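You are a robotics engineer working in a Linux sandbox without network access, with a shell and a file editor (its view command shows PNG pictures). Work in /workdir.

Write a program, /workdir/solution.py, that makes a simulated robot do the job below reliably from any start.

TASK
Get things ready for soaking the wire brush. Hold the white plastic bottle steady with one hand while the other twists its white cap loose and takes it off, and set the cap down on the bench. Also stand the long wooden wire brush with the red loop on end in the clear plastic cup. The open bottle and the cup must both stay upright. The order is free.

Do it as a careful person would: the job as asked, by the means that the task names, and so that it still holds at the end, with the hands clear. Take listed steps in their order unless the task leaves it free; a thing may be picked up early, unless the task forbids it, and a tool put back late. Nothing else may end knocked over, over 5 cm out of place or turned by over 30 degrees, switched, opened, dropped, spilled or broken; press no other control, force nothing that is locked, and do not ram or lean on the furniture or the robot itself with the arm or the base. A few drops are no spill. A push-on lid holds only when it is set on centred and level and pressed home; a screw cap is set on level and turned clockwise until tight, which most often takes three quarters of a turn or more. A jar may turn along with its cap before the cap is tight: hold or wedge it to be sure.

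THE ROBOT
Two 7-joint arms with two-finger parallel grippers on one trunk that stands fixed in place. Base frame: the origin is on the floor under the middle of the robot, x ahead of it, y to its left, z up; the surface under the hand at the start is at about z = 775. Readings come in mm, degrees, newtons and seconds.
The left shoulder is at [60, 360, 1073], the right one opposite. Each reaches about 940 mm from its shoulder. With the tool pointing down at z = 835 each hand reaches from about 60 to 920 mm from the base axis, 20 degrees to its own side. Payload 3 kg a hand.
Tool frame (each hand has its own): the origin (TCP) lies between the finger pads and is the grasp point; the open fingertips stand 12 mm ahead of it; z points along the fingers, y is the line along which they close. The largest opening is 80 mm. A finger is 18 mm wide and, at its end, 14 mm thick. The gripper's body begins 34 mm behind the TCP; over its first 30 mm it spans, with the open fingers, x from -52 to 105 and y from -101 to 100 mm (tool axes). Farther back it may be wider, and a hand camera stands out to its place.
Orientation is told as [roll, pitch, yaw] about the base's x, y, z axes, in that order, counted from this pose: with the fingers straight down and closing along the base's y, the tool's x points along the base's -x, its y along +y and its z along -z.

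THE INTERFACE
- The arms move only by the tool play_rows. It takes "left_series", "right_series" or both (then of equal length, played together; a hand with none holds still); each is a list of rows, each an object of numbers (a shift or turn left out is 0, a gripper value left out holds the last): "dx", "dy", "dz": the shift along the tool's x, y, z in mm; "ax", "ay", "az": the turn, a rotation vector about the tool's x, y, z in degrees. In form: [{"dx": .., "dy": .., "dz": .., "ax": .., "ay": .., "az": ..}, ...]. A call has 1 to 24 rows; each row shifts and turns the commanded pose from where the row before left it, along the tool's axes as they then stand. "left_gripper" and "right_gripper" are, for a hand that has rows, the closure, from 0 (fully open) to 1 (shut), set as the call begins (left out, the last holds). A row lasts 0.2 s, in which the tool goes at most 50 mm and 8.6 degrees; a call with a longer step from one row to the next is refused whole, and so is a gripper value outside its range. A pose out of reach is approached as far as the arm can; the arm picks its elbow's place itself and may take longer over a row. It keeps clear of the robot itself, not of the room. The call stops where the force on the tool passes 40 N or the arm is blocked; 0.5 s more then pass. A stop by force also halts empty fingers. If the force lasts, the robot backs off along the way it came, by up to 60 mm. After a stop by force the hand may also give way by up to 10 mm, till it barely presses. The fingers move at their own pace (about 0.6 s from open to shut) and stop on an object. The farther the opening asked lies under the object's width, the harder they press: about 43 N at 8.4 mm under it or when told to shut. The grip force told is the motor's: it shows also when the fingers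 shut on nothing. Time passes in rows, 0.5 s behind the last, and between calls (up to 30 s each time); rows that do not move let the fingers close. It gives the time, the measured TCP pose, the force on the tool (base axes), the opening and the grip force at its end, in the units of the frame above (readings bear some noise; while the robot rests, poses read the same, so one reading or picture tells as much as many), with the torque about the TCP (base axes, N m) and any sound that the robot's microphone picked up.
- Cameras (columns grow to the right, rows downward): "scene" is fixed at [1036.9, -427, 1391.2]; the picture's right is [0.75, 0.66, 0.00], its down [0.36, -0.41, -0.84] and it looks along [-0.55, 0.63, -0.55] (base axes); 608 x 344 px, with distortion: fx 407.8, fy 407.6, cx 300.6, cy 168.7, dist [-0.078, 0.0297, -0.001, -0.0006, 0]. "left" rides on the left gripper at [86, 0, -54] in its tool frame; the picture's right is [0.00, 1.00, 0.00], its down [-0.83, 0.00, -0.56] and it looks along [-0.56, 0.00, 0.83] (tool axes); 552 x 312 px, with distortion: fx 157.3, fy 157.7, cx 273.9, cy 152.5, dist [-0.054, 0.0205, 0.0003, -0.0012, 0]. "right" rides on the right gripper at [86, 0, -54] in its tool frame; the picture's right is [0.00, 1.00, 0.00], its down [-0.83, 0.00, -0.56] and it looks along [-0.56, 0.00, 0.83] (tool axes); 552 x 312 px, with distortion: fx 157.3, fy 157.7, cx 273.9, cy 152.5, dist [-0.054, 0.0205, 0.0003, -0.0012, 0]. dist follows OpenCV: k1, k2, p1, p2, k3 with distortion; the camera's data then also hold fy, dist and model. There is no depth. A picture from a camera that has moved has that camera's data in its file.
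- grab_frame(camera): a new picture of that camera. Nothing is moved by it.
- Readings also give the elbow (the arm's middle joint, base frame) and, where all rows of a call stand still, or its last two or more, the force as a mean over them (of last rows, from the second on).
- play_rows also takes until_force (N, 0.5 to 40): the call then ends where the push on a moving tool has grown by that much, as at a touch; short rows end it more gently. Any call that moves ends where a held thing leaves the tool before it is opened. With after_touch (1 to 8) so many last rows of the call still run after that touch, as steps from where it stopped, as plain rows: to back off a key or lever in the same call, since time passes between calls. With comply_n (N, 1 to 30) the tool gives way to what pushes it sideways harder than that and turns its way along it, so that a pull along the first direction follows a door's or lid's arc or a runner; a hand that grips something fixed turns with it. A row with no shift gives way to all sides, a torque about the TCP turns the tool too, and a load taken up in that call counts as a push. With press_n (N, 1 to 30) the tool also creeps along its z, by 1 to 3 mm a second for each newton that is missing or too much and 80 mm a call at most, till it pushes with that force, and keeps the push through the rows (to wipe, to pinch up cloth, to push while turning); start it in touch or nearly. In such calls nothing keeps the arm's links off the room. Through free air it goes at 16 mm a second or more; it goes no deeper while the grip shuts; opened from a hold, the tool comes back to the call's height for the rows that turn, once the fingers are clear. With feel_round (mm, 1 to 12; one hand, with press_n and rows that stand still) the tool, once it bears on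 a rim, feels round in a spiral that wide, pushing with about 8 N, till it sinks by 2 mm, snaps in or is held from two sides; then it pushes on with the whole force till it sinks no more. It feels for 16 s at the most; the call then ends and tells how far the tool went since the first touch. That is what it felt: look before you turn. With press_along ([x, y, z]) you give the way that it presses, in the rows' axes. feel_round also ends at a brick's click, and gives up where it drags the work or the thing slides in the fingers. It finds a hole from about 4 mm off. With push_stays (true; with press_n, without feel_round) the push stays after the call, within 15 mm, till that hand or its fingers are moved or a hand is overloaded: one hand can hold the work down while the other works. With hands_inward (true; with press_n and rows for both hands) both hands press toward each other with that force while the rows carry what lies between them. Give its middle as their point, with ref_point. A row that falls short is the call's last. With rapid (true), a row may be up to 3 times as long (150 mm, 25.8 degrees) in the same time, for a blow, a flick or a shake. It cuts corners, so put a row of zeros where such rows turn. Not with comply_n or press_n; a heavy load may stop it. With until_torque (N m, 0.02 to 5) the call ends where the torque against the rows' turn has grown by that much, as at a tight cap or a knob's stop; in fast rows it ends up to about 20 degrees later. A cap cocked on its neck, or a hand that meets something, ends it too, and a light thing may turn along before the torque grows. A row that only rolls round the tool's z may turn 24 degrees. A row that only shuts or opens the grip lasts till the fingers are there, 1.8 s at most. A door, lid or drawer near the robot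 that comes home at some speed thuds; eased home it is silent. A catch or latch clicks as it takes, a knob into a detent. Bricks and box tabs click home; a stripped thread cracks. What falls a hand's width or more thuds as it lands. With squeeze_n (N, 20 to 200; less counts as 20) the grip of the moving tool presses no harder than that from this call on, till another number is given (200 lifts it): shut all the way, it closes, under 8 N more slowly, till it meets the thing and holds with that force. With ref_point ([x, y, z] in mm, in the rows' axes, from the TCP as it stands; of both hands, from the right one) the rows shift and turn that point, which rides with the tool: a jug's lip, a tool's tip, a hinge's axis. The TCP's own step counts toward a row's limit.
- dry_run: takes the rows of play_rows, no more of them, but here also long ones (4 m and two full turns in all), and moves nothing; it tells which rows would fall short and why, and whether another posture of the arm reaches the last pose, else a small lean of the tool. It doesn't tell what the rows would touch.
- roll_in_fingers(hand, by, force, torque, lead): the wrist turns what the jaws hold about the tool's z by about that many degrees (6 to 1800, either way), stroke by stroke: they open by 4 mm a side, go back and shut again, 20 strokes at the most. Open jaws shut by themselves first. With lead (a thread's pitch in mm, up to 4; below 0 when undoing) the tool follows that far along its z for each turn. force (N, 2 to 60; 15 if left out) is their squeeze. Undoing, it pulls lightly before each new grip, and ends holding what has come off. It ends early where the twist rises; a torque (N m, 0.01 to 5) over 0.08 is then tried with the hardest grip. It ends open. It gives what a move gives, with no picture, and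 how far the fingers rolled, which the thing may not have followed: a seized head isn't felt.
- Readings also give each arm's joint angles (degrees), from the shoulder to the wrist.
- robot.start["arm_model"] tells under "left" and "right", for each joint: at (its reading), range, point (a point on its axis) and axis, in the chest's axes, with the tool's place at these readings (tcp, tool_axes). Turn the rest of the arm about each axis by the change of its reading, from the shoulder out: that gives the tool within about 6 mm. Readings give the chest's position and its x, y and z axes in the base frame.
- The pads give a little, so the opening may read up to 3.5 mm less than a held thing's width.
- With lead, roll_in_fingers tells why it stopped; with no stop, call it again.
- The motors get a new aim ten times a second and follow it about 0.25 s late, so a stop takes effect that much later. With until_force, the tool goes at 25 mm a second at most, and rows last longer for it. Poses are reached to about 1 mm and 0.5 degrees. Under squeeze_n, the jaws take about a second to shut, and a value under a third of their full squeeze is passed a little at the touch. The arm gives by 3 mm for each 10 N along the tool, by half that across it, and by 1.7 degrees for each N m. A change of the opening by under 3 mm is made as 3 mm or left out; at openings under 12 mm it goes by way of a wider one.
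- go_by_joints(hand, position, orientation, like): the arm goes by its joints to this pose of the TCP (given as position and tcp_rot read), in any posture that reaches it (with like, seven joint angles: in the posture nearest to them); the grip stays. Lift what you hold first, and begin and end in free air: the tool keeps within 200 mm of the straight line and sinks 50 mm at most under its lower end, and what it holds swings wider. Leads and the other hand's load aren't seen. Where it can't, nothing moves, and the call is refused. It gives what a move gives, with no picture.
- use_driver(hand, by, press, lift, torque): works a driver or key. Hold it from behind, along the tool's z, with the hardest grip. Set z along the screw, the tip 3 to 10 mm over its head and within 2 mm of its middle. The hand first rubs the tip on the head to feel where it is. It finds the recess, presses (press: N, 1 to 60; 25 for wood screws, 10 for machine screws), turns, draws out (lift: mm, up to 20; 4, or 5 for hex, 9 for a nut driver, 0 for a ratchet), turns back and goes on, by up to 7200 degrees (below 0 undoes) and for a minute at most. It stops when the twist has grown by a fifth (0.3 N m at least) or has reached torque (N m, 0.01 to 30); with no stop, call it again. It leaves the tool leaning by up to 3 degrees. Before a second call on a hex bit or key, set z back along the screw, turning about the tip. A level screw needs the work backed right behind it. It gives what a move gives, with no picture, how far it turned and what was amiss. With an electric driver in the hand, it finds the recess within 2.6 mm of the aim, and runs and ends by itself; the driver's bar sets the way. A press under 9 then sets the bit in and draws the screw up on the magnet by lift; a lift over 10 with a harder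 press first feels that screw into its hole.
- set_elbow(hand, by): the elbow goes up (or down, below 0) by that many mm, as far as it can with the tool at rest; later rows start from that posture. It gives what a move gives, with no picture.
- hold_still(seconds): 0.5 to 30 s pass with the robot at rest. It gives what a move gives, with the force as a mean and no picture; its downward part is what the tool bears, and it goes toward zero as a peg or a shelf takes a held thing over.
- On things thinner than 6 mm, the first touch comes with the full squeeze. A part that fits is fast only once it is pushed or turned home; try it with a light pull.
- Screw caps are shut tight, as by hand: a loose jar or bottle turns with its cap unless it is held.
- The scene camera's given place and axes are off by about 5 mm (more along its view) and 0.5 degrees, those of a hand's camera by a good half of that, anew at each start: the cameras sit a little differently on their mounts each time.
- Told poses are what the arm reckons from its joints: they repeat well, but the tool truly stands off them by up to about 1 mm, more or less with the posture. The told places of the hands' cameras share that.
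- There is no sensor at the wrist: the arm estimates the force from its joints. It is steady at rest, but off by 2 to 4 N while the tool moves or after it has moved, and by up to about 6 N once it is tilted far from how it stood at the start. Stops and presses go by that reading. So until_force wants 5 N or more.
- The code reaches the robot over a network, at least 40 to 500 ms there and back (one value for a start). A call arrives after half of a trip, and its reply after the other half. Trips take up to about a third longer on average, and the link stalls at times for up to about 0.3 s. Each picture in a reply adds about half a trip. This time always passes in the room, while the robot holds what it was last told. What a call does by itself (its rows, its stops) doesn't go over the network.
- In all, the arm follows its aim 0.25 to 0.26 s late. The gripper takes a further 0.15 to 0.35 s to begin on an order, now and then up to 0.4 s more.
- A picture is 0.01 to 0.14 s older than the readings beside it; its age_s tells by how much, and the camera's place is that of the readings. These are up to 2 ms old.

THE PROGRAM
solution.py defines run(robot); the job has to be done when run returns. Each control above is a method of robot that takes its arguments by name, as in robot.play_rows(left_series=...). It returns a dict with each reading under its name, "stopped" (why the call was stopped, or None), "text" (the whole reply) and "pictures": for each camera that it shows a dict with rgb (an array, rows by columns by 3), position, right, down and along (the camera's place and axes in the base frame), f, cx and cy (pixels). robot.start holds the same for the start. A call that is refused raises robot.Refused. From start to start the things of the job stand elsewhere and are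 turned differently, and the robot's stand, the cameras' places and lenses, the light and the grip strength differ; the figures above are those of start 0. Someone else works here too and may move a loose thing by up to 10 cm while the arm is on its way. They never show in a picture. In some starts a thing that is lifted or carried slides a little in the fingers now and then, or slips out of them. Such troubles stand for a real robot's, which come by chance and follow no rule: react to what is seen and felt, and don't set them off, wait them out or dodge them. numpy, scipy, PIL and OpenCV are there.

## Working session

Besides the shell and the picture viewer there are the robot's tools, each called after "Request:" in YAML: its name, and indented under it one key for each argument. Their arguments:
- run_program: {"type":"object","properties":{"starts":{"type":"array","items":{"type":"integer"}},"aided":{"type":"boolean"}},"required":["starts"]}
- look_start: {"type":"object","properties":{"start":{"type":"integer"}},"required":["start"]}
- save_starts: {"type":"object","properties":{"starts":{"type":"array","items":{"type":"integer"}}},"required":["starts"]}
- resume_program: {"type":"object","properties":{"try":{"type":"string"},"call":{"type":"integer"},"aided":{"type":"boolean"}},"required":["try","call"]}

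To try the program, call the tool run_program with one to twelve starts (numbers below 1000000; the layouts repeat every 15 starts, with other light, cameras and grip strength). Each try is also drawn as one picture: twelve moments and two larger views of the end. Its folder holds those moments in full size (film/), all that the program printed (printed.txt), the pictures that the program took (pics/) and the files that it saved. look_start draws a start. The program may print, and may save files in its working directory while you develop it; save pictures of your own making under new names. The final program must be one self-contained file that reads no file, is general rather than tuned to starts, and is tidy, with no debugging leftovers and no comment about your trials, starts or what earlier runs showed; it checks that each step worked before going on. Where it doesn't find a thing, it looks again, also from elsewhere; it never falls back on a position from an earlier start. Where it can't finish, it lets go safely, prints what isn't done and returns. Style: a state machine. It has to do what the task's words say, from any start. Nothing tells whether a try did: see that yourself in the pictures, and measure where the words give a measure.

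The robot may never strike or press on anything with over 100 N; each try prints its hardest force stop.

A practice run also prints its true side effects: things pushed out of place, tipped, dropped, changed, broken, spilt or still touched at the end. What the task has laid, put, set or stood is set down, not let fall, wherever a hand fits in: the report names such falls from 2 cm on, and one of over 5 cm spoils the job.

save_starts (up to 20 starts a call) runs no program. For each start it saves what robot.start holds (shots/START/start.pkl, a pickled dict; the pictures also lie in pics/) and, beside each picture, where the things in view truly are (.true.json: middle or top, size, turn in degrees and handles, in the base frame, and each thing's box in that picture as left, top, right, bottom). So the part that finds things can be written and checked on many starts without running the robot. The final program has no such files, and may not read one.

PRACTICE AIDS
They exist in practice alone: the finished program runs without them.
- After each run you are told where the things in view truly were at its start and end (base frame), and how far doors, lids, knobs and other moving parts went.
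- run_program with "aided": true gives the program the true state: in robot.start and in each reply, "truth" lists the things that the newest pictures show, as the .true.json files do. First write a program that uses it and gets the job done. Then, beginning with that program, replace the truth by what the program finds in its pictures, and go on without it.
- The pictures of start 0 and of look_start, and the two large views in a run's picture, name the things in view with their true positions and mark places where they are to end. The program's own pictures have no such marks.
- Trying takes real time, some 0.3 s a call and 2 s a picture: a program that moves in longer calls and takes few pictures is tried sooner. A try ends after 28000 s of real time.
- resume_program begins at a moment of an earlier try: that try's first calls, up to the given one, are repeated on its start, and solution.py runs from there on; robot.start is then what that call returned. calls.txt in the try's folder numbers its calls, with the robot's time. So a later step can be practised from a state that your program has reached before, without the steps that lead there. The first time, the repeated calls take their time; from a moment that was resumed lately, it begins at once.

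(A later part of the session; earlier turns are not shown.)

```bash
cd /workdir && wc -l src/*.py && cat src/80_job.py
```

```text
   82 src/10_geometry.py
  145 src/20_view.py
   83 src/30_round.py
   91 src/40_brush.py
  194 src/50_room.py
  107 src/60_arm.py
  342 src/65_plan.py
  172 src/70_hand.py
  416 src/80_job.py
 1632 total

# ---------------------------------------------------------------- the job

class State(Enum):
    PREPARE = auto()
    SURVEY = auto()
    CHOOSE = auto()
    MOVE_BOTTLE = auto()
    HOLD_BOTTLE = auto()
    UNSCREW = auto()
    SET_CAP_DOWN = auto()
    TAKE_CAP = auto()
    PUSH_BRUSH = auto()
    TAKE_BRUSH = auto()
    PASS_BRUSH = auto()
    STAND_BRUSH = auto()
    LAY_BRUSH_DOWN = auto()
    CLEAR_HANDS = auto()
    FINISH = auto()


class Job:
    """The state machine. Each state is the method of its name and returns the next state.

    Every piece of work ends by clearing the hands and surveying the bench, whether it went well
    or not, and the next piece is chosen from what the survey shows.
    """

    # rounds of (distance to the side, height, distances ahead) from which each hand looks over the bench
    LOOKOUTS = ((110, 1090, (380, 560, 740)), (10, 1130, (300, 470, 650)), (260, 1110, (340, 560, 760)))
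    BRUSH_SEEN, BRUSH_SEEN_CLOSE = 0.14, 0.35
    OVER_ALL_THINGS, WATCHED_LEG = 950.0, 30.0
    BOTTLE_LEEWAY = 40.0
    MOST_STROKES, THREAD_LEAD = 14, 3.0
    MOST_TRIES, MOST_SETBACKS = 7, 30

    def __init__(self, robot):
        link = Link(robot)
        self.hands = {side: Hand(link, side) for side in SIDE}
        self.arms = [hand.arm for hand in self.hands.values()]
        self.scene = self.plan = self.holder = self.bottle_home = None
        self.cap_off = self.cap_set_down = self.bottle_moved = False
        self.visits, self.failures = Counter(), Counter()

    def run(self):
        state, setbacks = State.PREPARE, 0
        while state is not None:
            self.visits[state] += 1
            try:
                state = getattr(self, state.name.lower())()
            except Setback as setback:
                print(f"{state.name}: {setback}")
                self.failures[state] += 1
                setbacks += 1
                state = State.CLEAR_HANDS if setbacks < self.MOST_SETBACKS else State.FINISH

    # ---- helpers

    def other(self, hand):
        return next(each for each in self.hands.values() if each is not hand)

    def carrier(self, name):
        return next((hand for hand in self.hands.values() if hand.load == name), None)

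    def bottle_shape(self):
        return OPEN_BOTTLE if self.cap_off else BOTTLE

    def look(self, hand):
        view = hand.look()
        view.hide(self.other(hand).spheres)
        return view

    def look_round(self):
        return [self.look(hand) for hand in self.hands.values() if hand is not self.holder]

    def expect_in_place(self, views, needed=None):
        """Make sure that the bottle and the cup show nowhere but where they were, and that the needed one does."""
        scene = self.scene
        for thing, foot, beside in ((self.bottle_shape(), scene.bottle, scene.cup), (CUP, scene.cup, scene.bottle)):
            if foot is None:
                continue
            there = find_round(views, thing, scene.room.free_feet(foot, 120, beside))
            if there is not None and distance(there, foot) > 10:
                raise Setback(f"the {thing.name} is {distance(there, foot):.0f} mm from where it was")
            if thing.name == needed and not any(shows_round(view, thing, foot) for view in views):
                raise Setback(f"the {thing.name} isn't seen where it was")

    def creep(self, hand, goal, needed=None):
        """Go to a pose: among the things gently and in short legs, with a look after each. Give the last views."""
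        start = hand.pose
        shares = np.linspace(0, 1, 2 + int(np.linalg.norm(goal.p - start.p) / self.WATCHED_LEG))[1:]
        poses = [between(start, goal, share) for share in shares]
        high = list(itertools.takewhile(lambda pose: hand.lowest_at(pose) > self.OVER_ALL_THINGS, poses))
        hand.way_out.append(start)
        for pose in poses[max(len(high) - 1, 0):]:
            hand.move(pose, step=20, gently=hand.lowest_at(pose) <= self.OVER_ALL_THINGS)
            views = self.look_round()
            self.expect_in_place(views, needed)
        return views

    def come_near(self, route, target, needed=None):
        """Bring a hand to the first pose past its route's gate, watched by the other; give it and both views."""
        hand = self.hands[route.arm.side]
        watcher = self.other(hand)
        hand.enter(route)
        shapes = [route.arm.spheres(posture, route.opening) for posture in route.postures]
        if hand.load == "brush":
            shapes[0] = np.vstack([shapes[0], as_spheres(place(compose(hand.pose, hand.grip), BRUSH_SHAPE))])
        watch = next(watch_routes(self.scene, watcher.arm, watcher.pose, watcher.posture, target, shapes), None)
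        watcher.open(80)
        if watch is not None:
            watcher.advance(watch.poses[-1], step=30)
        return hand, self.creep(hand, route.poses[1], needed)

    def come_near_bottle(self, route):
        """Come near the bottle, see it again, and give the hand and the route's further poses put right."""
        hand, views = self.come_near(route, self.scene.bottle + 90 * UP, "bottle")
        shift = (refine_round(views, self.bottle_shape(), self.scene.bottle)[0] - self.scene.bottle) / 2
        shift = shift if np.linalg.norm(shift) < 3 else 0
        self.scene.bottle = self.scene.bottle + shift
        return hand, [shifted(pose, shift) for pose in route.poses[2:]]

    def follow_brush(self, views, poses):
        """See the lying brush again, and give these poses put right by as much as it lies off."""
        before = self.scene.brush
        brush, score = fit_brush(views, before, KNOT, (3, 3, 0, 0, 0, 2.5))
        righted = [compose(compose(brush, inverse(before)), pose) for pose in poses]
        if score < self.BRUSH_SEEN_CLOSE or distance(righted[0].p, poses[0].p) > 10:
            raise Setback("the brush isn't seen where it was")
        self.scene.brush = brush
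        return righted

    def see_brush_in(self, hand, views):
        """Measure how the brush lies in a hand, and tell by what angle that differs from the belief."""
        hand.expect_grip("brush")
        believed = compose(hand.pose, hand.grip)
        brush, score = fit_brush(views, believed, inverse(hand.grip).p, (3, 1.5, 2, 4, 9, 5))
        if score < self.BRUSH_SEEN_CLOSE:
            raise Setback(f"the brush isn't seen in the {hand.side} hand")
        hand.grip = compose(inverse(hand.pose), brush)
        return np.degrees(np.arccos(min(brush.R[:, 0] @ believed.R[:, 0], 1)))

    # ---- looking and choosing

    def prepare(self):
        for hand in self.hands.values():
            hand.open(80)
            hand.park()
            hand.calibrate()
        return State.SURVEY

    def survey(self):
        before, views = self.scene, []
        for aside, height, aheads in self.LOOKOUTS:
            for side, hand in self.hands.items():
                hand = self.other(hand) if hand.load else hand
                hand.open(80)
                for ahead in aheads:
                    lookout = Pose(np.array([ahead, SIDE[side] * aside, height], float), DOWN)
                    hand.move(hand.arm.gate(lookout, height), step=30)
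                    views.append(self.look(hand))
                hand.park()
            self.scene = self.read_bench(views)
            if not self.missing():
                break
        if before is not None and self.scene.differs_from(before):
            self.failures.clear()
        if not self.bottle_moved:
            self.bottle_home = self.scene.bottle
        return State.CHOOSE

    def read_bench(self, views):
        room = Room(views)
        scene = Scene(room, find_round(views, self.bottle_shape(), room.free_feet()))
        scene.cup = find_round(views, CUP, room.free_feet(beside=scene.bottle))
        if self.cap_off and not self.carrier("cap"):
            scene.cap = find_round(views, CAP, room.free_feet(beside=scene.bottle))
        if not self.carrier("brush"):
            scene.brush_in_cup = scene.cup is not None and loop_shows_over(views, scene.cup)
            if not scene.brush_in_cup:
                brush, score = find_brush(views, room)
                scene.brush = brush if score > self.BRUSH_SEEN else None
        room.finish(scene.blocks())
        return scene

    def missing(self):
        scene = self.scene
        found = {"bottle": scene.bottle is not None, "cup": scene.cup is not None,
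                 "cap": scene.cap is not None or not self.cap_off or self.carrier("cap"),
                 "brush": scene.brush is not None or scene.brush_in_cup or self.carrier("brush")}
        return [name for name in found if not found[name]]

    def choose(self):
        """Go on with the first thing to do that has a plan; each failure moves on to the next best plan."""
        for state, plans in self.things_to_do():
            if self.visits[state] < self.MOST_TRIES:
                best = list(itertools.islice(plans, self.failures[state] + 1))
                if best:
                    self.plan = best[self.failures[state] % len(best)]
                    return state
        return State.FINISH if all(hand.parked for hand in self.hands.values()) else State.CLEAR_HANDS

    def things_to_do(self):
        """Yield the states that would bring the job on, each with its plans, the preferred first."""
        scene, arms, home = self.scene, self.arms, self.bottle_home
        if hand := self.carrier("cap"):
            yield State.SET_CAP_DOWN, cap_routes(scene, hand.arm, hand.pose, hand.posture,
                                                 self.other(hand).spheres, home)
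            return
        if hand := self.carrier("brush"):
            if scene.cup is not None:
                yield State.STAND_BRUSH, stand_routes(scene, hand.arm, hand.grip)
                yield State.PASS_BRUSH, pass_plans(scene, hand.arm, self.other(hand).arm, hand.grip)
            yield State.LAY_BRUSH_DOWN, lay_routes(scene, hand.arm, hand.grip)
            return
        if scene.bottle is not None and not self.cap_off:
            yield State.HOLD_BOTTLE, opening_plans(scene, arms, home, 10)
            yield State.MOVE_BOTTLE, room_making_routes(scene, arms, home)
            yield State.HOLD_BOTTLE, opening_plans(scene, arms, home, 4)
        if scene.cap is not None and not self.cap_set_down:
            yield State.TAKE_CAP, cap_taking_routes(scene, arms)
        if scene.bottle is not None and distance(scene.bottle, home) > self.BOTTLE_LEEWAY:
            yield State.MOVE_BOTTLE, homing_routes(scene, arms, home)
        if scene.brush is not None and scene.cup is not None:
            for least in (14, 9, 5):
                yield State.TAKE_BRUSH, take_routes(scene, arms, least)
                yield State.PUSH_BRUSH, push_routes(scene, arms, least)

    # ---- the bottle

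    def move_bottle(self):
        hand, (take, put, over) = self.come_near_bottle(self.plan)
        self.creep(hand, take, "bottle")
        hand.shut_on("bottle's top")
        self.bottle_moved = True
        try:
            for pose in (take, put):
                hand.move(raised(pose, 8), step=6)
                hand.expect_grip("bottle's top")
        finally:
            hand.feel_to(Pose(at_height(hand.pose.p, take.p[2] - 3), take.R), 8)
            hand.open(CAP_OPENING)
            hand.way_out[-1] = Pose(at_height(hand.pose.p, over.p[2]), over.R)
        return State.CLEAR_HANDS

    def hold_bottle(self):
        hand, poses = self.come_near_bottle(self.plan[0])
        for pose in poses:
            self.creep(hand, pose, "bottle")
        self.holder = hand
        hand.shut_on("bottle")
        self.scene.bottle = at_height(hand.pose.p + (HOLD_SHORT + 2) * heading(yaw_of(hand.pose)), BENCH)
        return State.UNSCREW

    def unscrew(self):
        route, hand = self.plan[1], self.other(self.holder)
        hand.way_out.clear()
        hand.enter(route)
        over, begin, _ = twist_path(self.scene.bottle, yaw_of(route.poses[-1]) - STROKE / 2)
        hand.advance(over, step=20)
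        hand.advance(begin, gently=True)
        rise = self.THREAD_LEAD * STROKE / 360
        for stroke in range(self.MOST_STROKES):
            hand.shut_on("cap")
            self.holder.expect_grip("bottle")
            stopped = hand.play([{"az": -STROKE / 10, "dz": -rise / 10}] * 10 + [{}])
            if stopped:
                raise Setback(f"the twist was {stopped}")
            turned = hand.pose
            if hand.feel_to(raised(turned, 18), 9) < 3 and hand.grips("cap"):
                self.holder.expect_grip("bottle")
                self.cap_off, hand.load = True, "cap"
                hand.move(raised(turned, CAP_LIFT), step=10)
                return State.CHOOSE
            hand.play(rows_between(hand.pose, turned, 1.5, 2.0))
            hand.open(CAP_OPENING)
            hand.move(raised(begin, min((stroke + 1) * rise, 3)))
        raise Setback("the cap doesn't come off")

    def set_cap_down(self):
        hand = self.carrier("cap")
        _, over, down = self.plan.poses
        hand.advance(over, step=15)
        hand.expect_grip("cap")
        self.creep(hand, raised(down, 10))
        hand.feel_to(raised(down, -4))
        hand.expect_grip("cap")
        if hand.pose.p[2] > down.p[2] + 6:
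            raise Setback("the cap met something above the bench")
        hand.open(CAP_OPENING)
        self.cap_set_down = True
        return State.CLEAR_HANDS

    def take_cap(self):
        """Take up a cap that got to the bench without being set down."""
        hand, _ = self.come_near(self.plan, self.scene.cap)
        _, over, take = self.plan.poses
        self.creep(hand, take)
        hand.shut_on("cap")
        hand.load, self.scene.cap = "cap", None
        hand.move(raised(take, 25), step=6)
        self.plan = self.plan._replace(poses=[over, raised(take, 25), take])
        return State.SET_CAP_DOWN

    # ---- the brush

    def push_brush(self):
        hand, views = self.come_near(self.plan, place(self.scene.brush, KNOT))
        begin, end = self.follow_brush(views, self.plan.poses[2:])
        begin, end = self.follow_brush(self.creep(hand, raised(begin, 25)), (begin, end))
        hand.move(begin, gently=True)
        hand.advance(end, gently=True)
        return State.CLEAR_HANDS

    def take_brush(self):
        hand, views = self.come_near(self.plan, place(self.scene.brush, KNOT))
        grasp, = self.follow_brush(views, self.plan.poses[2:])
        grasp, = self.follow_brush(self.creep(hand, raised(grasp, 25)), [grasp])
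        hand.move(raised(grasp, 20), gently=True)
        if hand.feel_to(grasp, 8) > 4:
            raise Setback("the fingers met something above the bench")
        self.follow_brush(self.look_round(), [grasp])
        grip = compose(inverse(hand.pose), self.scene.brush)
        hand.shut_on("brush")
        hand.load, hand.grip, self.scene.brush = "brush", grip, None
        hand.leave(keep=1)
        hand.expect_grip("brush")
        if held_at(grip) < -45:
            self.see_brush_in(hand, [hand.look()])
        self.other(hand).leave()
        hand.leave()
        return State.CHOOSE

    def pass_brush(self):
        giver = self.carrier("brush")
        taker = self.other(giver)
        offer, take = self.plan
        grasp = compose(inverse(compose(offer.poses[-1], giver.grip)), take.poses[-1])
        giver.enter(offer)
        taker.enter(take)
        for pose in offer.poses[1:]:
            giver.advance(pose)
        taker.advance(take.poses[1])
        views, goal = [giver.look()], take.poses[-1]
        for back in (90, 50):
            taker.advance(shifted(goal, -back * goal.R[:, 2]), step=15)
            views.append(taker.look())
            self.see_brush_in(giver, views)
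            goal = compose(compose(giver.pose, giver.grip), grasp)
            if angle_between(goal.R, take.poses[-1].R) > 20:
                raise Setback("the brush has turned in the fingers")
        taker.move(shifted(goal, -50 * goal.R[:, 2]), step=10)
        taker.advance(goal, gently=True)
        taker.shut_on("brush")
        taker.load, taker.grip = "brush", inverse(grasp)
        giver.open(BRUSH_OPENING)
        giver.leave(keep=2)
        taker.leave()
        giver.park()
        taker.expect_grip("brush")
        if held_at(taker.grip) < -45:
            self.see_brush_in(taker, [taker.look()])
        return State.CHOOSE

    def stand_brush(self):
        planned = self.carrier("brush").grip
        hand, _ = self.come_near(self.plan, self.scene.cup + 60 * UP, "cup")
        over, inside, back = self.plan.poses[2:]
        hand.advance(over, step=12)
        views = self.look_round()
        self.expect_in_place(views, "cup")
        if self.see_brush_in(hand, views) > 6:
            raise Setback("the brush has turned in the fingers")
        shift = inside.R @ (place(planned, BRUSH_TIP) - place(hand.grip, BRUSH_TIP))
        hand.move(shifted(over, shift), step=8)
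        self.creep(hand, shifted(inside, shift + 18 * UP), "cup")
        hand.feel_to(shifted(inside, shift - 12 * UP))
        self.expect_in_place(self.look_round(), "cup")
        hand.expect_grip("brush")
        for opening in (hand.gap + 6, hand.gap + 12, PASS_OPENING):
            hand.open(opening)
        hand.way_out.pop()
        hand.move(shifted(back, shift), step=4)
        return State.CLEAR_HANDS

    def lay_brush_down(self):
        hand, _ = self.come_near(self.plan, self.plan.poses[-1].p)
        down = self.plan.poses[-1]
        self.creep(hand, raised(down, 40))
        hand.feel_to(raised(down, -10))
        hand.open(BRUSH_OPENING)
        return State.CLEAR_HANDS

    # ---- ending

    def clear_hands(self):
        """Take both hands out of the work, the one on the bottle last; what is carried stays held."""
        for hand in sorted(self.hands.values(), key=lambda hand: (hand is self.holder, hand.load is not None)):
            if hand.load is None or not hand.grips(hand.load):
                hand.open(hand.opening)
            hand.park()
        self.holder = None
        return State.SURVEY

    def finish(self):
        scene = self.scene
        done = {"the bottle is not seen upright": scene and scene.bottle is not None,
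                "the cap is not off": self.cap_off,
                "the cap is not seen on the bench": scene and scene.cap is not None,
                "the brush is not in the cup": scene and scene.brush_in_cup}
        left = [text for text in done if not done[text]]
        print("Not done: " + "; ".join(left) if left else "Done.")


def run(robot):
    Job(robot).run()
```

```bash
cd /workdir && cat src/70_hand.py src/60_arm.py
```

```text
# ---------------------------------------------------------------- moving a hand

WIDTHS = {"bottle": (66, 78), "bottle's top": (22, 38), "cap": (26, 38), "brush": (7, 36)}


class Setback(Exception):
    """A step did not come out as meant."""


class Link:
    """The robot's controls and its newest readings."""

    def __init__(self, robot):
        self.robot, self.reading = robot, robot.start

    def call(self, control, **arguments):
        try:
            reply = getattr(self.robot, control)(**arguments)
        except self.robot.Refused as refusal:
            raise Setback(f"{control} was refused: {refusal}") from None
        if "left_position" in reply:
            self.reading = reply
        return reply


def rows_between(start, goal, step, spin):
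    """Equal rows from one tool pose to another, of at most step mm and spin degrees."""
    swing = Rotation.from_matrix(start.R.T @ goal.R).as_rotvec(degrees=True)
    count = int(np.ceil(max(np.linalg.norm(goal.p - start.p) / step, np.linalg.norm(swing) / spin, 1)))
    shifts = [between(start, goal, i / count).R.T @ (goal.p - start.p) for i in range(count)]
    return [dict(zip(("dx", "dy", "dz", "ax", "ay", "az"), (np.r_[shift, swing] / count).tolist()))
            for shift in shifts]


class Hand:
    """One arm with its gripper and camera. It remembers the way by which it came in from above.

    load names the thing that it carries, and grip is the pose of a carried brush in the tool frame.
    """

    REST_POSTURE = (0, 0, 0, 125, 0, 60, 0)
    GUARD = 12.0

    def __init__(self, link, side):
        self.link, self.side = link, side
        self.arm = Arm(link.robot.start, side)
        self.rest = Pose(np.array([400.0, SIDE[side] * 480.0, HIGH_WITH_BRUSH]), DOWN)
        self.mount_error = np.zeros(3)
        self.opening = self.gap
        self.way_out = []
        self.load = self.grip = None

    def read(self, name):
        return np.array(self.link.reading[f"{self.side}_{name}"], float)

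    @property
    def pose(self):
        return Pose(self.read("position"), Rotation.from_euler("xyz", self.read("tcp_rot"), True).as_matrix() @ DOWN)

    @property
    def gap(self):
        return float(self.read("finger_gap"))

    @property
    def posture(self):
        return self.read("joint angles")

    @property
    def spheres(self):
        return self.arm.spheres(self.posture, self.gap)

    @property
    def parked(self):
        return self.is_at(self.rest, 8)

    def lowest_at(self, pose):
        """The height of the lowest point of the hand, or of a brush in it, at a pose."""
        points = [HAND_BODY[:, :3], hand_fingers(self.gap)[:, :3]]
        if self.load == "brush":
            points.append(place(self.grip, BRUSH_SHAPE))
        return place(pose, np.vstack(points))[:, 2].min()

    def look(self):
        picture = self.link.call("grab_frame", camera=self.side)["pictures"][self.side]
        return View(picture, self.pose, self.gap, self.mount_error)

    def calibrate(self):
        error, contrast = find_mount_error([self.look()])
        if contrast > 0.1:
            self.mount_error = error

    def play(self, rows, **options):
        """Play rows, and tell why they were stopped, if they were."""
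        for first in range(0, len(rows), 24):
            series = {f"{self.side}_series": rows[first:first + 24]}
            stopped = self.link.call("play_rows", **series, **options)["stopped"]
            if stopped:
                return stopped
        return None

    def is_at(self, goal, within=4.0):
        return np.linalg.norm(self.pose.p - goal.p) < within and angle_between(self.pose.R, goal.R) < within / 2

    def move(self, goal, step=25.0, gently=False):
        """Go straight to a pose; gently, the hand is slow and stops at a touch."""
        options = {"until_force": self.GUARD} if gently else {}
        for _ in range(2):
            stopped = self.play(rows_between(self.pose, goal, step, step / 3.5) + [{}], **options)
            if stopped:
                raise Setback(f"the {self.side} hand was {stopped}")
            if self.is_at(goal, 1.5):
                return
        if not self.is_at(goal):
            raise Setback(f"the {self.side} hand fell short")

    def advance(self, goal, **options):
        """Move on into the room, to come back the same way."""
        self.way_out.append(self.pose)
        self.move(goal, **options)

    def feel_to(self, goal, force=6.0):
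        """Creep to a pose or to a touch before it, and tell by how much the hand stopped short."""
        self.play(rows_between(self.pose, goal, 1.5, 2.0), until_force=force)
        return float(np.linalg.norm(self.pose.p - goal.p))

    def swing_to(self, goal, posture):
        angles = Rotation.from_matrix(goal.R @ DOWN).as_euler("xyz", degrees=True)
        reply = self.link.call("go_by_joints", hand=self.side, position=goal.p.tolist(),
                               orientation=angles.tolist(), like=np.array(posture, float).tolist())
        if reply["stopped"] or not self.is_at(goal, 8):
            raise Setback(f"the {self.side} hand did not come round ({reply['stopped']})")

    def enter(self, route):
        """Swing to the gate of a route, and have the robot confirm that the rest of it is in reach."""
        if self.load is None:
            self.open(route.opening)
        self.swing_to(route.poses[0], route.postures[0])
        poses = [self.pose, *route.poses[1:]]
        rows = [row for a, b in zip(poses, poses[1:]) for row in rows_between(a, b, 1000, 90)]
        verdict = self.link.call("dry_run", **{f"{self.side}_series": rows})["text"]
        if "every row is in reach" not in verdict:
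            raise Setback(f"the {self.side} hand would not reach: {verdict}")

    def leave(self, keep=0):
        """Go back along the way in, until only so many of its poses are left."""
        while len(self.way_out) > keep:
            self.move(self.way_out.pop(), step=10.0 if self.pose.p[2] < 1000 else 25.0)

    def park(self):
        self.leave()
        if not self.parked:
            self.swing_to(self.rest, self.REST_POSTURE)

    def open(self, gap):
        """Open the fingers, or shut them on nothing; whatever they carried is let go."""
        self.opening, self.load = gap, None
        if abs(self.gap - gap) > 2:
            self.play([{}], **{f"{self.side}_gripper": 1 - gap / 80})

    def shut_on(self, name):
        self.play([{}], squeeze_n=60, **{f"{self.side}_gripper": 1.0})
        self.play([{}])
        self.expect_grip(name)

    def grips(self, name):
        narrowest, widest = WIDTHS[name]
        return narrowest < self.gap < widest

    def expect_grip(self, name):
        if not self.grips(name):
            raise Setback(f"the {self.side} fingers are {self.gap:.0f} mm apart, so they don't hold the {name}")

# ---------------------------------------------------------------- the arms' shape and reach

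HAND_CAMERA = np.array([86.0, 0.0, -54.0])


def as_spheres(points):
    return np.c_[points, np.zeros(len(points))]


def hand_body():
    """Spheres (x, y, z, radius) that cover the hand without its fingers, in its tool frame."""
    boxes = [((-21, -101, -40), (21, 101, -34)), ((-31, -101, -100), (31, 101, -55)),
             ((-52, -17, -80), (-31, 17, -42)), ((76, -13, -80), (106, 13, -48))]
    lumps = [(0, 0, -135, 50), (0, 0, -175, 48), (0, -66, -122, 33), (0, 66, -122, 33), (55, 0, -82, 12)]
    return np.vstack([as_spheres(box_points(low, high, 22)) for low, high in boxes] + [lumps])


HAND_BODY = hand_body()


def hand_fingers(gap):
    finger = np.vstack([box_points((-9, gap / 2, -6), (9, gap / 2 + 14, 12), 20),
                        box_points((-10, gap / 2 + 8, -34), (10, gap / 2 + 26, -15), 20)])
    return as_spheres(np.vstack([finger, finger * [1, -1, 1]]))


class Arm:
    """Kinematics of one arm, for many postures at once."""

    WRIST_BACK, WRIST_OFFSET, FULL_STRETCH = 207.0, 88.0, 712.0
    # distances from the wrist toward the elbow, and toward the side on which the forearm bulges
    FOREARM = ((340, 0), (270, 0), (205, 12), (140, 55), (70, 78), (0, 85), (0, 35), (0, -15))
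    RADII = np.array([85, 70, 72, 66, 64, 50, 48, 53, 52, 54, 52, 52, 52])

    def __init__(self, start, side):
        model = start["arm_model"][side]
        chest = Pose(np.array(start["chest position"], float), np.array(start["chest axes"], float).T)
        self.side = side
        self.zero = np.array(model["at"])
        self.low, self.high = np.array(model["range"]).T
        self.points = place(chest, model["point"])
        self.axes = np.array(model["axis"]) @ chest.R.T
        self.axes /= np.linalg.norm(self.axes, axis=1, keepdims=True)
        self.tool = compose(chest, Pose(model["tcp"], Rotation.from_matrix(model["tool_axes"]).as_matrix().T))
        self.seeds = np.array([(swing, 20, twist, 110, roll, 60, spin) for swing, twist in ((20, 0), (80, -50))
                               for roll in (-110, 0, 110) for spin in (-150, -45, 60)], float)

    def forward(self, q):
        """Tool poses, and a point on each joint's axis and that axis."""
        R, shift = np.tile(np.eye(3), (len(q), 1, 1)), np.zeros((len(q), 3))
        points, axes = np.empty((2, len(q), 7, 3))
        for j in range(7):
            points[:, j], axes[:, j] = R @ self.points[j] + shift, R @ self.axes[j]
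            R = R @ turn(self.axes[j], q[:, j] - self.zero[j])
            shift = points[:, j] - R @ self.points[j]
        return Pose(R @ self.tool.p + shift, R @ self.tool.R), points, axes

    def solve(self, goal, q, steps):
        """Postures near q that reach the goals, kept off the joints' ends, and whether they do."""
        for left in range(steps, -1, -1):
            tool, points, axes = self.forward(q)
            miss = np.hstack([(goal.p - tool.p) / 300,
                              Rotation.from_matrix(goal.R @ tool.R.transpose(0, 2, 1)).as_rotvec()])
            if left == 0:
                return q, np.linalg.norm(miss, axis=1) < 0.008
            Jt = np.concatenate([np.cross(axes, tool.p[:, None] - points) / 300, axes], 2)
            J = Jt.transpose(0, 2, 1)
            ease = (np.maximum(self.low + 35 - q, 0) - np.maximum(q - self.high + 35, 0)) * 0.005 * (left > 3)
            change = ease + (Jt @ np.linalg.solve(J @ Jt + 1e-3 * np.eye(6),
                                                  miss[..., None] - J @ ease[..., None]))[..., 0]
            change *= np.minimum(1, 0.35 / (np.abs(change).max(1, keepdims=True) + 1e-9))
            q = np.clip(q + np.degrees(change), self.low, self.high)

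    def leeway(self, q):
        return np.minimum(q - self.low, self.high - q).min(-1)

    def links(self, q):
        """Middles of the spheres (RADII) that cover the arm from the elbow to the wrist."""
        tool, points, axes = self.forward(q)
        elbow, wrist = points[:, 3], points[:, 4]
        inward, bulge = SIDE[self.side] * axes[:, 4], -SIDE[self.side] * axes[:, 5]
        fore = [wrist + back * inward + out * bulge for back, out in self.FOREARM]
        near, far = (tool.p - (self.WRIST_BACK + back) * tool.R[:, :, 2] for back in (0, 42))
        return np.stack([elbow, points[:, 2], *fore, (wrist + near) / 2 - 5 * bulge, near, far], 1)

    def spheres(self, q, gap):
        """Spheres (x, y, z, radius) that cover the arm and its hand in one posture."""
        q, shape = np.atleast_2d(q), np.vstack([HAND_BODY, hand_fingers(gap)])
        tool = self.forward(q)[0]
        hand = np.c_[shape[:, :3] @ tool.R[0].T + tool.p[0], shape[:, 3]]
        return np.vstack([np.c_[self.links(q)[0], self.RADII], hand])

    def slack(self, pose):
        """How much of the arm's length is to spare at a tool pose."""
        x, y, z = ((self.points[0] - pose.p) @ pose.R).T
        return self.FULL_STRETCH - np.hypot(np.hypot(x, y) - self.WRIST_OFFSET, z + self.WRIST_BACK)

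    def gate(self, pose, height):
        """The pose at a height over this one, drawn in toward the shoulder until it is well in reach."""
        gate = Pose(at_height(pose.p, max(height, pose.p[2])), pose.R)
        inward = at_height(self.points[0] - pose.p, 0)
        for _ in range(30):
            if self.slack(gate) > 45:
                break
            gate = shifted(gate, 15 * inward / np.linalg.norm(inward))
        return gate
```

```bash
cd /workdir && cat src/65_plan.py
```

```text
# ---------------------------------------------------------------- planning

HIGH, HIGH_WITH_BRUSH = 1100.0, 1180.0  # heights from which a hand may swing round freely
HOLD_HEIGHT, HOLD_TILT, HOLD_SHORT = 868.0, 20.0, 8.0
CAP_GRIP_HEIGHT, CAP_BELOW_TCP, CAP_LIFT = 934.0, 14.0, 35.0
STROKE = 70.0
CAP_OPENING, BRUSH_OPENING, PASS_OPENING = 48.0, 42.0, 56.0
BRUSH_LEAN = 14.0
LOOP_GRIP, BARE_STICK = -68.5, (14, 3, -8, 30)  # places along the brush where the fingers close square

Route = namedtuple("Route", "arm opening poses postures merit")


def between(a, b, share):
    swing = Rotation.from_matrix(a.R.T @ b.R).as_rotvec()
    return Pose(a.p + share * (b.p - a.p), a.R @ Rotation.from_rotvec(share * swing).as_matrix())


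def stacked(poses):
    return Pose(np.array([pose.p for pose in poses]), np.array([pose.R for pose in poses]))


def sphere_gaps(middles, radii, others):
    """For each row of spheres, the least gap to the other spheres."""
    gaps = np.full(middles.shape[:-1], np.inf)
    for radius in np.unique(others[:, 3]):
        tree = cKDTree(others[others[:, 3] == radius, :3])
        gaps = np.minimum(gaps, tree.query(middles, distance_upper_bound=radius + 130)[0] - radius)
    return (gaps - radii).min(-1)


def room_round(scene, middles, radii, skip, other, lowest=BENCH + 8):
    """For each row of spheres, the least gap to the things and to the other arm; -1 if they get too low."""
    gaps = (scene.clearance(middles, skip) - radii).min(-1)
    if other is not None:
        gaps = np.minimum(gaps, sphere_gaps(middles, radii, other))
    return np.where((middles[..., 2] - radii).min(-1) > lowest, gaps, -1)


def room_for_hand(scene, tools, gap, skip=(), other=None):
    bulk, tips = (part[:, :3] @ tools.R.transpose(0, 2, 1) + tools.p[:, None] for part in (HAND_BODY, hand_fingers(gap)))
    return np.minimum(room_round(scene, bulk, HAND_BODY[:, 3], skip, other),
                      room_round(scene, tips, 0, {*skip, "brush"}, other, lowest=0))


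def find_routes(scene, arms, paths, gap, skip=(), least=5.0, height=HIGH, posture=None, other=None, limit=240):
    """Yield routes along these (merit, poses) paths that are free and in reach, the better ones first.

    A route begins at a gate at the given height, or else from a given posture. The fingers may
    touch the bench and the brush, and the hand the things named in skip; other holds the spheres
    of the other arm.
    """
    def follow(arm, chosen):
        ways = [poses if posture is not None else [arm.gate(poses[0], height), *poses] for _, poses in chosen]
        seeds = arm.seeds if posture is None else np.atleast_2d(posture)
        q, good, steps = np.tile(seeds, (len(ways), 1)), np.arange(len(ways) * len(seeds)), 40
        room, leeway, postures = np.full(len(q), 30.0), np.full(len(q), 30.0), []
        for leg, share in [(0, 0)] + list(itertools.product(range(len(ways[0]) - 1), (0.25, 0.5, 0.75, 1))):
            tools = stacked([between(way[leg], way[leg + 1], share) for way in ways])
            which = good // len(seeds)
            q[good], reached = arm.solve(Pose(tools.p[which], tools.R[which]), q[good], steps)
            room[good] = np.minimum.reduce([room[good], room_for_hand(scene, tools, gap, skip, other)[which],
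                                            room_round(scene, arm.links(q[good]), arm.RADII, skip, other)])
            leeway[good] = np.minimum(leeway[good], arm.leeway(q[good]))
            good, steps = good[reached & (room[good] > least) & (leeway[good] > 5)], 8
            if not len(good):
                return []
            if share in (0, 1):
                postures.append(q.copy())
        elbow = arm.links(q[good])[:, 0, 2]
        merits = room[good] + 0.6 * leeway[good] + np.minimum(elbow - 1250, 0) / 15
        best = {i // len(seeds): (i, merit) for merit, i in sorted(zip(merits, good))}
        return [Route(arm, gap, ways[k], [at[i] for at in postures], merit + chosen[k][0])
                for k, (i, merit) in best.items()]

    if not paths:
        return
    room = room_for_hand(scene, stacked([poses[-1] for _, poses in paths]), gap, skip, other)
    order = np.argsort([-merit - min(gap, 30) for (merit, _), gap in zip(paths, room)])
    queues = [[paths[i] for i in order if room[i] > least and all(arm.slack(pose) > 8 for pose in paths[i][1])][:limit]
              for arm in arms]
    for first in range(0, limit, 24):
        routes = [route for arm, queue in zip(arms, queues) if queue[first:]
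                  for route in follow(arm, queue[first:first + 24])]
        yield from sorted(routes, key=lambda route: -route.merit)[:6]


def pointing_down(yaw):
    return turn("z", yaw) @ DOWN


def yaw_of(pose):
    """The heading of a tool whose fingers close level."""
    return np.degrees(np.arctan2(-pose.R[0, 1], pose.R[1, 1]))


def watch_routes(scene, arm, start, posture, target, shapes):
    """Routes to poses from which the camera sees a target while the other arm takes these shapes in turn."""
    paths = []
    for spot, height, yaw in itertools.product(square_grid(target, 320, 80), (1090, 1200), range(-90, 91, 45)):
        pose = Pose(at_height(spot, height), pointing_down(yaw))
        camera = place(pose, HAND_CAMERA)
        back, aside, below = (target - camera) @ pose.R * [-1, 1, 1]
        if 0.1 * below < back < 0.85 * below and abs(aside) < below and arm.slack(pose) > 20:
            paths.append((-0.15 * np.linalg.norm(target - camera) - 0.1 * abs(yaw), [start, pose], camera))
    sight = np.linspace([camera for _, _, camera in paths], target, 14, axis=1)[:, :-2]
    first, later = (np.minimum(sphere_gaps(sight, 0, np.vstack(part)), 70) for part in (shapes[:2], shapes[1:]))
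    first = np.minimum(first, 60 + scene.clearance(sight).min(1))
    paths = [(merit + (a + b) / 2, poses) for (merit, poses, _), a, b in zip(paths, first, later) if a > 10]
    return find_routes(scene, [arm], paths, 80, least=25, posture=posture, other=np.vstack(shapes))


# ---------------------------------------------------------------- planning for the bottle

def hold_path(bottle, yaw):
    """Poses that bring the fingers round the bottle's body from the side, the camera underneath."""
    ahead = heading(yaw)
    hold = Pose(at_height(bottle, HOLD_HEIGHT) - HOLD_SHORT * ahead, turn("z", yaw) @ turn("y", HOLD_TILT - 90) @ DOWN)
    return [shifted(hold, 55 * UP - 80 * ahead), shifted(hold, -30 * ahead), hold]


def twist_path(bottle, yaw):
    """Poses over the cap and at the beginning and end of a stroke round it."""
    cap = at_height(bottle, CAP_GRIP_HEIGHT)
    begin, end = (Pose(cap, pointing_down(yaw + way * STROKE / 2)) for way in (-1, 1))
    return [raised(begin, 45), begin, end]


def cap_routes(scene, arm, start, posture, other=None, home=None):
    """Routes that carry the cap from a pose in the air to a bare spot, off the bottle's way home."""
    scene = scene.changed(cap=None)
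    spots = square_grid(BENCH_MIDDLE, BENCH_SPAN, 20)
    bare = np.minimum(scene.room.bare_round(spots), scene.clearance(spots + 10 * UP))
    for foot in np.linspace(scene.bottle, scene.bottle if home is None else home, 8):
        bare = np.minimum(bare, np.linalg.norm(spots - foot, axis=1) - 40)
    paths = []
    for (spot, room), swing in itertools.product(zip(spots[bare > 38], bare[bare > 38]), range(-150, 151, 30)):
        down = Pose(spot + CAP_BELOW_TCP * UP, turn("z", swing) @ start.R)
        merit = 0.4 * min(room, 80) - 0.08 * distance(spot, start.p) - 0.03 * abs(swing)
        paths.append((merit, [start, Pose(at_height(spot, start.p[2]), down.R), down]))
    return find_routes(scene, [arm], paths, CAP_OPENING, least=12, posture=posture, other=other, limit=480)


def cap_taking_routes(scene, arms):
    """Routes that take the cap up from the bench."""
    takes = [Pose(scene.cap + (CAP_BELOW_TCP + 1) * UP, pointing_down(yaw)) for yaw in range(-180, 180, 15)]
    return find_routes(scene, arms, [(0, [raised(take, 100), take]) for take in takes], PASS_OPENING, {"cap"}, 8)


def opening_plans(scene, arms, home, least=10):
    """Yield routes for holding the bottle and for twisting its cap, after which the cap can be set down."""
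    paths = [(0, hold_path(scene.bottle, yaw)) for yaw in range(-110, 111, 5)]
    for hold in itertools.islice(find_routes(scene, arms, paths, 80, {"bottle"}, least), 8):
        arm = next(arm for arm in arms if arm is not hold.arm)
        holder = hold.arm.spheres(hold.postures[-1], 76)
        twists = [(0, twist_path(scene.bottle, yaw_of(hold.poses[-1]) + flip)) for flip in (0, 180)]
        for twist in find_routes(scene, [arm], twists, CAP_OPENING, {"bottle"}, least=0, other=holder):
            if any(cap_routes(scene, arm, raised(twist.poses[-1], CAP_LIFT), twist.postures[-1], holder, home)):
                yield hold, twist


def bottle_routes(scene, arms, to):
    """Routes that take the bottle by its top and carry it just over the bench."""
    line = np.linspace(scene.bottle, to, 12) + 12 * UP
    gaps = scene.clearance(line, {"bottle"})
    if scene.room.bare_round(line[-1:])[0] < 44 or gaps[-1] < 44 or gaps.min() < min(gaps[0] - 1, 44):
        return iter(())
    paths = []
    for yaw in range(-180, 180, 20):
        take, put = (Pose(at_height(foot, CAP_GRIP_HEIGHT - 1), pointing_down(yaw)) for foot in (scene.bottle, to))
        paths.append((-0.03 * abs(yaw), [raised(take, 70), take, put, raised(put, 70)]))
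    return find_routes(scene, arms, paths, CAP_OPENING, {"bottle"}, least=8)


def room_making_routes(scene, arms, home):
    """Yield routes that carry the bottle to where there is room to open it, the nearest places first."""
    for radius, count, least in ((33, 12, 18), (33, 24, 14), (65, 14, 18), (100, 18, 18), (145, 24, 16), (200, 24, 14)):
        found = []
        for foot in home + ring(radius, 0, count):
            for route in itertools.islice(bottle_routes(scene, arms, foot), 1):
                for hold, _ in itertools.islice(opening_plans(scene.changed(bottle=foot), arms, home, least), 1):
                    found.append(route._replace(merit=hold.merit))
        yield from sorted(found, key=lambda route: -route.merit)


def homing_routes(scene, arms, home):
    """Yield routes that carry the bottle back to where it stood, or else near it."""
    for foot in (home, *(home + ring(15, 0, 8)), *(home + ring(30, 0, 12))):
        yield from bottle_routes(scene, arms, foot)


# ---------------------------------------------------------------- planning for the brush

def stick_point(along):
    """The middle of what the fingers close on at a place along the brush."""
    return np.array([along, np.interp(along, (-64, -30), (-4.5, 3)), 8.0])


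def held_at(grip):
    """Where along the brush the fingers are; grip is the brush's pose in the tool frame."""
    return inverse(grip).p[0]


def grasp_on(brush, along, tilt, skew=0, flip=0):
    """The tool pose that takes the brush across its stick.

    The fingers lean toward the bristles by tilt; without flip the camera is on that side.
    """
    return compose(brush, Pose(stick_point(along), turn("z", skew) @ turn("y", -tilt) @ pointing_down(180 + flip)))


def fingers_reach(R, opening, way):
    """How far the fingertips stand out from the TCP in a direction."""
    x, y, z = way @ R
    return 9 * abs(x) + (opening / 2 + 14) * abs(y) + max(12 * z, -8 * z)


def over_bench(pose, opening, gap):
    """The pose raised or lowered until the fingertips keep this gap from the bench."""
    return Pose(at_height(pose.p, BENCH + gap + fingers_reach(pose.R, opening, -UP)), pose.R)


def turned_about(pose, pivot, degrees):
    return Pose(pivot + turn("z", degrees) @ (pose.p - pivot), turn("z", degrees) @ pose.R)


def room_round_brush(scene, brush):
    return scene.clearance(place(brush, BRUSH_SHAPE), {"brush"}).min()


def stand_path(cup, grip, yaw, lean_to):
    """Poses that lower the brush, held as grip tells, into the cup, leaning, and then draw the hand back."""
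    along = grip.R[:, 0]
    across = np.cross([0, 1, 0], along) / np.linalg.norm(np.cross([0, 1, 0], along))
    upright = np.c_[-UP, heading(yaw), heading(yaw - 90)] @ np.c_[along, across, np.cross(along, across)].T
    R = turn(heading(yaw + lean_to + 90), BRUSH_LEAN) @ upright
    tip = at_height(cup, BENCH + 5) - 7 * heading(yaw + lean_to)
    inside = Pose(tip - R @ place(grip, BRUSH_TIP), R)
    over = raised(inside, 130)
    return [shifted(over, 45 * UP - 100 * R[:, 2] * [1, 1, 0]), over, inside, shifted(inside, -60 * R[:, 2])]


def stand_routes(scene, arm, grip):
    paths = [(-0.15 * min(abs(lean_to), 180 - abs(lean_to)), stand_path(scene.cup, grip, yaw, lean_to))
             for yaw in range(-180, 180, 12) for lean_to in range(-135, 181, 45) if held_at(grip) < -45]
    return find_routes(scene.changed(brush=None), [arm], paths, BRUSH_OPENING, (), 12, HIGH_WITH_BRUSH)


def lay_routes(scene, arm, grip):
    """Routes that lay the carried brush on a bare part of the bench, as flat as the hand allows."""
    spots = square_grid(BENCH_MIDDLE, 300, 30)
    paths = []
    for spot, yaw in itertools.product(spots[scene.room.bare_round(spots) > 30], range(-180, 180, 30)):
        flat = Pose(spot, turn("z", yaw))
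        room = min(room_round_brush(scene, flat), scene.room.bare_round(place(flat, BRUSH_SHAPE)).min())
        for slope in (0, 8, 16) * int(room > 20):
            R = flat.R @ turn("y", slope)
            down = compose(Pose(place(flat, BRUSH_TIP) - R @ BRUSH_TIP, R), inverse(grip))
            paths.append((0.3 * min(room, 70) - 2 * slope, [raised(down, 100), down]))
    return find_routes(scene, [arm], paths, BRUSH_OPENING, (), 10, HIGH_WITH_BRUSH, limit=480)


def pass_plans(scene, giver, taker, grip):
    """Yield routes on which one hand offers the brush in the air and the other takes it by the loop end."""
    side, offers = SIDE[giver.side], []
    for x, swing, slope in itertools.product((480, 580), (60, 90, 120), (0, 20, 40)):
        offer = compose(Pose(np.array([x, 0, 1090.0]), turn("z", side * swing) @ turn("y", slope)), inverse(grip))
        back = shifted(offer, -70 * offer.R[:, 2])
        offers.append((0, [shifted(back, [0, side * 120, 0]), back, offer]))
    air = scene.changed(brush=None)
    for offer in find_routes(air, [giver], offers, BRUSH_OPENING, (), 25, HIGH_WITH_BRUSH):
        brush = compose(offer.poses[-1], grip)
        other = np.vstack([giver.spheres(q, BRUSH_OPENING) for q in offer.postures[-3:]])
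        grasps = [grasp_on(brush, LOOP_GRIP - 5, tilt) for tilt in (70, 90, 110)]
        paths = [(-3 * i, [shifted(grasp, -back * grasp.R[:, 2]) for back in (170, 80, 0)])
                 for i, grasp in enumerate(grasps)]
        for take in find_routes(air, [taker], paths, PASS_OPENING, (), 15, HIGH_WITH_BRUSH, other=other):
            if any(stand_routes(scene, taker, compose(inverse(take.poses[-1]), brush))):
                yield offer, take


def take_routes(scene, arms, least):
    """Yield routes that take the lying brush: first by the loop end, else by the bare stick to pass it on."""
    now = room_round_brush(scene, scene.brush)
    for direct, alongs, skews, flips in ((True, (LOOP_GRIP,), (0, -4, 4, -8, 8), (0,)),
                                         (False, BARE_STICK, (0, -6, 6, -12, 12), (0, 180))):
        paths = []
        for along, skew in itertools.product(alongs, skews):
            squared = turned_about(scene.brush, place(scene.brush, stick_point(along)), skew)
            if room_round_brush(scene, squared) < min(now - 2, 8):
                continue
            for tilt, flip in itertools.product(range(-8, 31, 2) if direct else range(-40, 41, 4), flips):
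                grasp = over_bench(grasp_on(scene.brush, along, tilt, skew, flip), BRUSH_OPENING, 1.2)
                merit = -0.8 * abs(skew) - 0.1 * abs(along - alongs[0]) - 0.2 * abs(tilt - 20 * direct)
                paths.append((merit, [raised(grasp, 100), grasp]))
        routes = find_routes(scene, arms, paths, BRUSH_OPENING, (), least, HIGH_WITH_BRUSH)
        for route in itertools.islice(routes, 6):
            grip = compose(inverse(route.poses[-1]), scene.brush)
            taker = next(arm for arm in arms if arm is not route.arm)
            if any(stand_routes(scene, route.arm, grip) if direct else pass_plans(scene, route.arm, taker, grip)):
                yield route


def slides_freely(scene, end):
    """Whether the lying brush gets to this pose without meeting anything, and lies on bare bench there."""
    room = [room_round_brush(scene, between(scene.brush, end, share)) for share in np.linspace(0, 1, 5)]
    return min(room) > min(room[0] - 2, 8) and scene.room.bare_round(place(end, [[-40, 0, 0], [40, 0, 0]])).min() > 5


def pushes(brush):
    """Yield ways to push the brush sideways: merit, opening, place touched, direction, hand yaws, outcome.

    Spread fingers round its middle steer it. Shut fingers at one end swing it about the other.
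    """
    places = ((25, 10, 48), (2, -4, 48), (-84, 7, 0), (-84, -19, 0), (-60, 7, 0), (-60, -18, 0), (78, 4, 0),
              (78, -22, 0))
    for way, (along, edge, opening) in itertools.product((30, 50, 70, 95), places):
        spot, push = place(brush, [along, edge, 0]), -np.sign(edge) * brush.R[:, 1]
        swings = (0, -0.25, 0.25, -0.5, 0.5) if opening else (-np.degrees(np.sign(edge * along) / (abs(along) + 68)),)
        for swing in way * np.array(swings):
            pushed = shifted(turned_about(brush, spot, swing), way * push)
            yaws = (90, -90) if opening else range(0, 360, 30)
            yield -0.1 * way - 0.2 * abs(swing), opening, spot, push, yaws, pushed


def push_routes(scene, arms, least):
    """Yield routes on which the fingertips push the brush to where it can be taken."""
    brush, found = scene.brush, []
    for merit, opening, spot, push, yaws, pushed in pushes(brush):
        if not slides_freely(scene, pushed):
            continue
        paths, motion = [], compose(pushed, inverse(brush))
        for yaw, tilt, roll in itertools.product(yaws, range(-30, 31, 10), (0,) if opening else (0, -14, 14)):
            R = brush.R @ turn("z", yaw) @ turn("y", -tilt) @ turn("x", roll) @ DOWN
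            touch = over_bench(Pose(spot - fingers_reach(R, opening, push) * push, R), opening, 3.0)
            begin = shifted(touch, -7 * push)
            paths.append((-0.2 * (abs(tilt) + abs(roll)), [raised(begin, 100), begin, compose(motion, touch)]))
        for route in itertools.islice(find_routes(scene, arms, paths, opening, (), 0.7 * least), 1):
            for take in itertools.islice(take_routes(scene.changed(brush=pushed), arms, least + 3), 1):
                found.append(route._replace(merit=merit + route.merit + take.merit)); DBG[id(found[-1].poses)] = pushed
    yield from sorted(found, key=lambda route: -route.merit)
```

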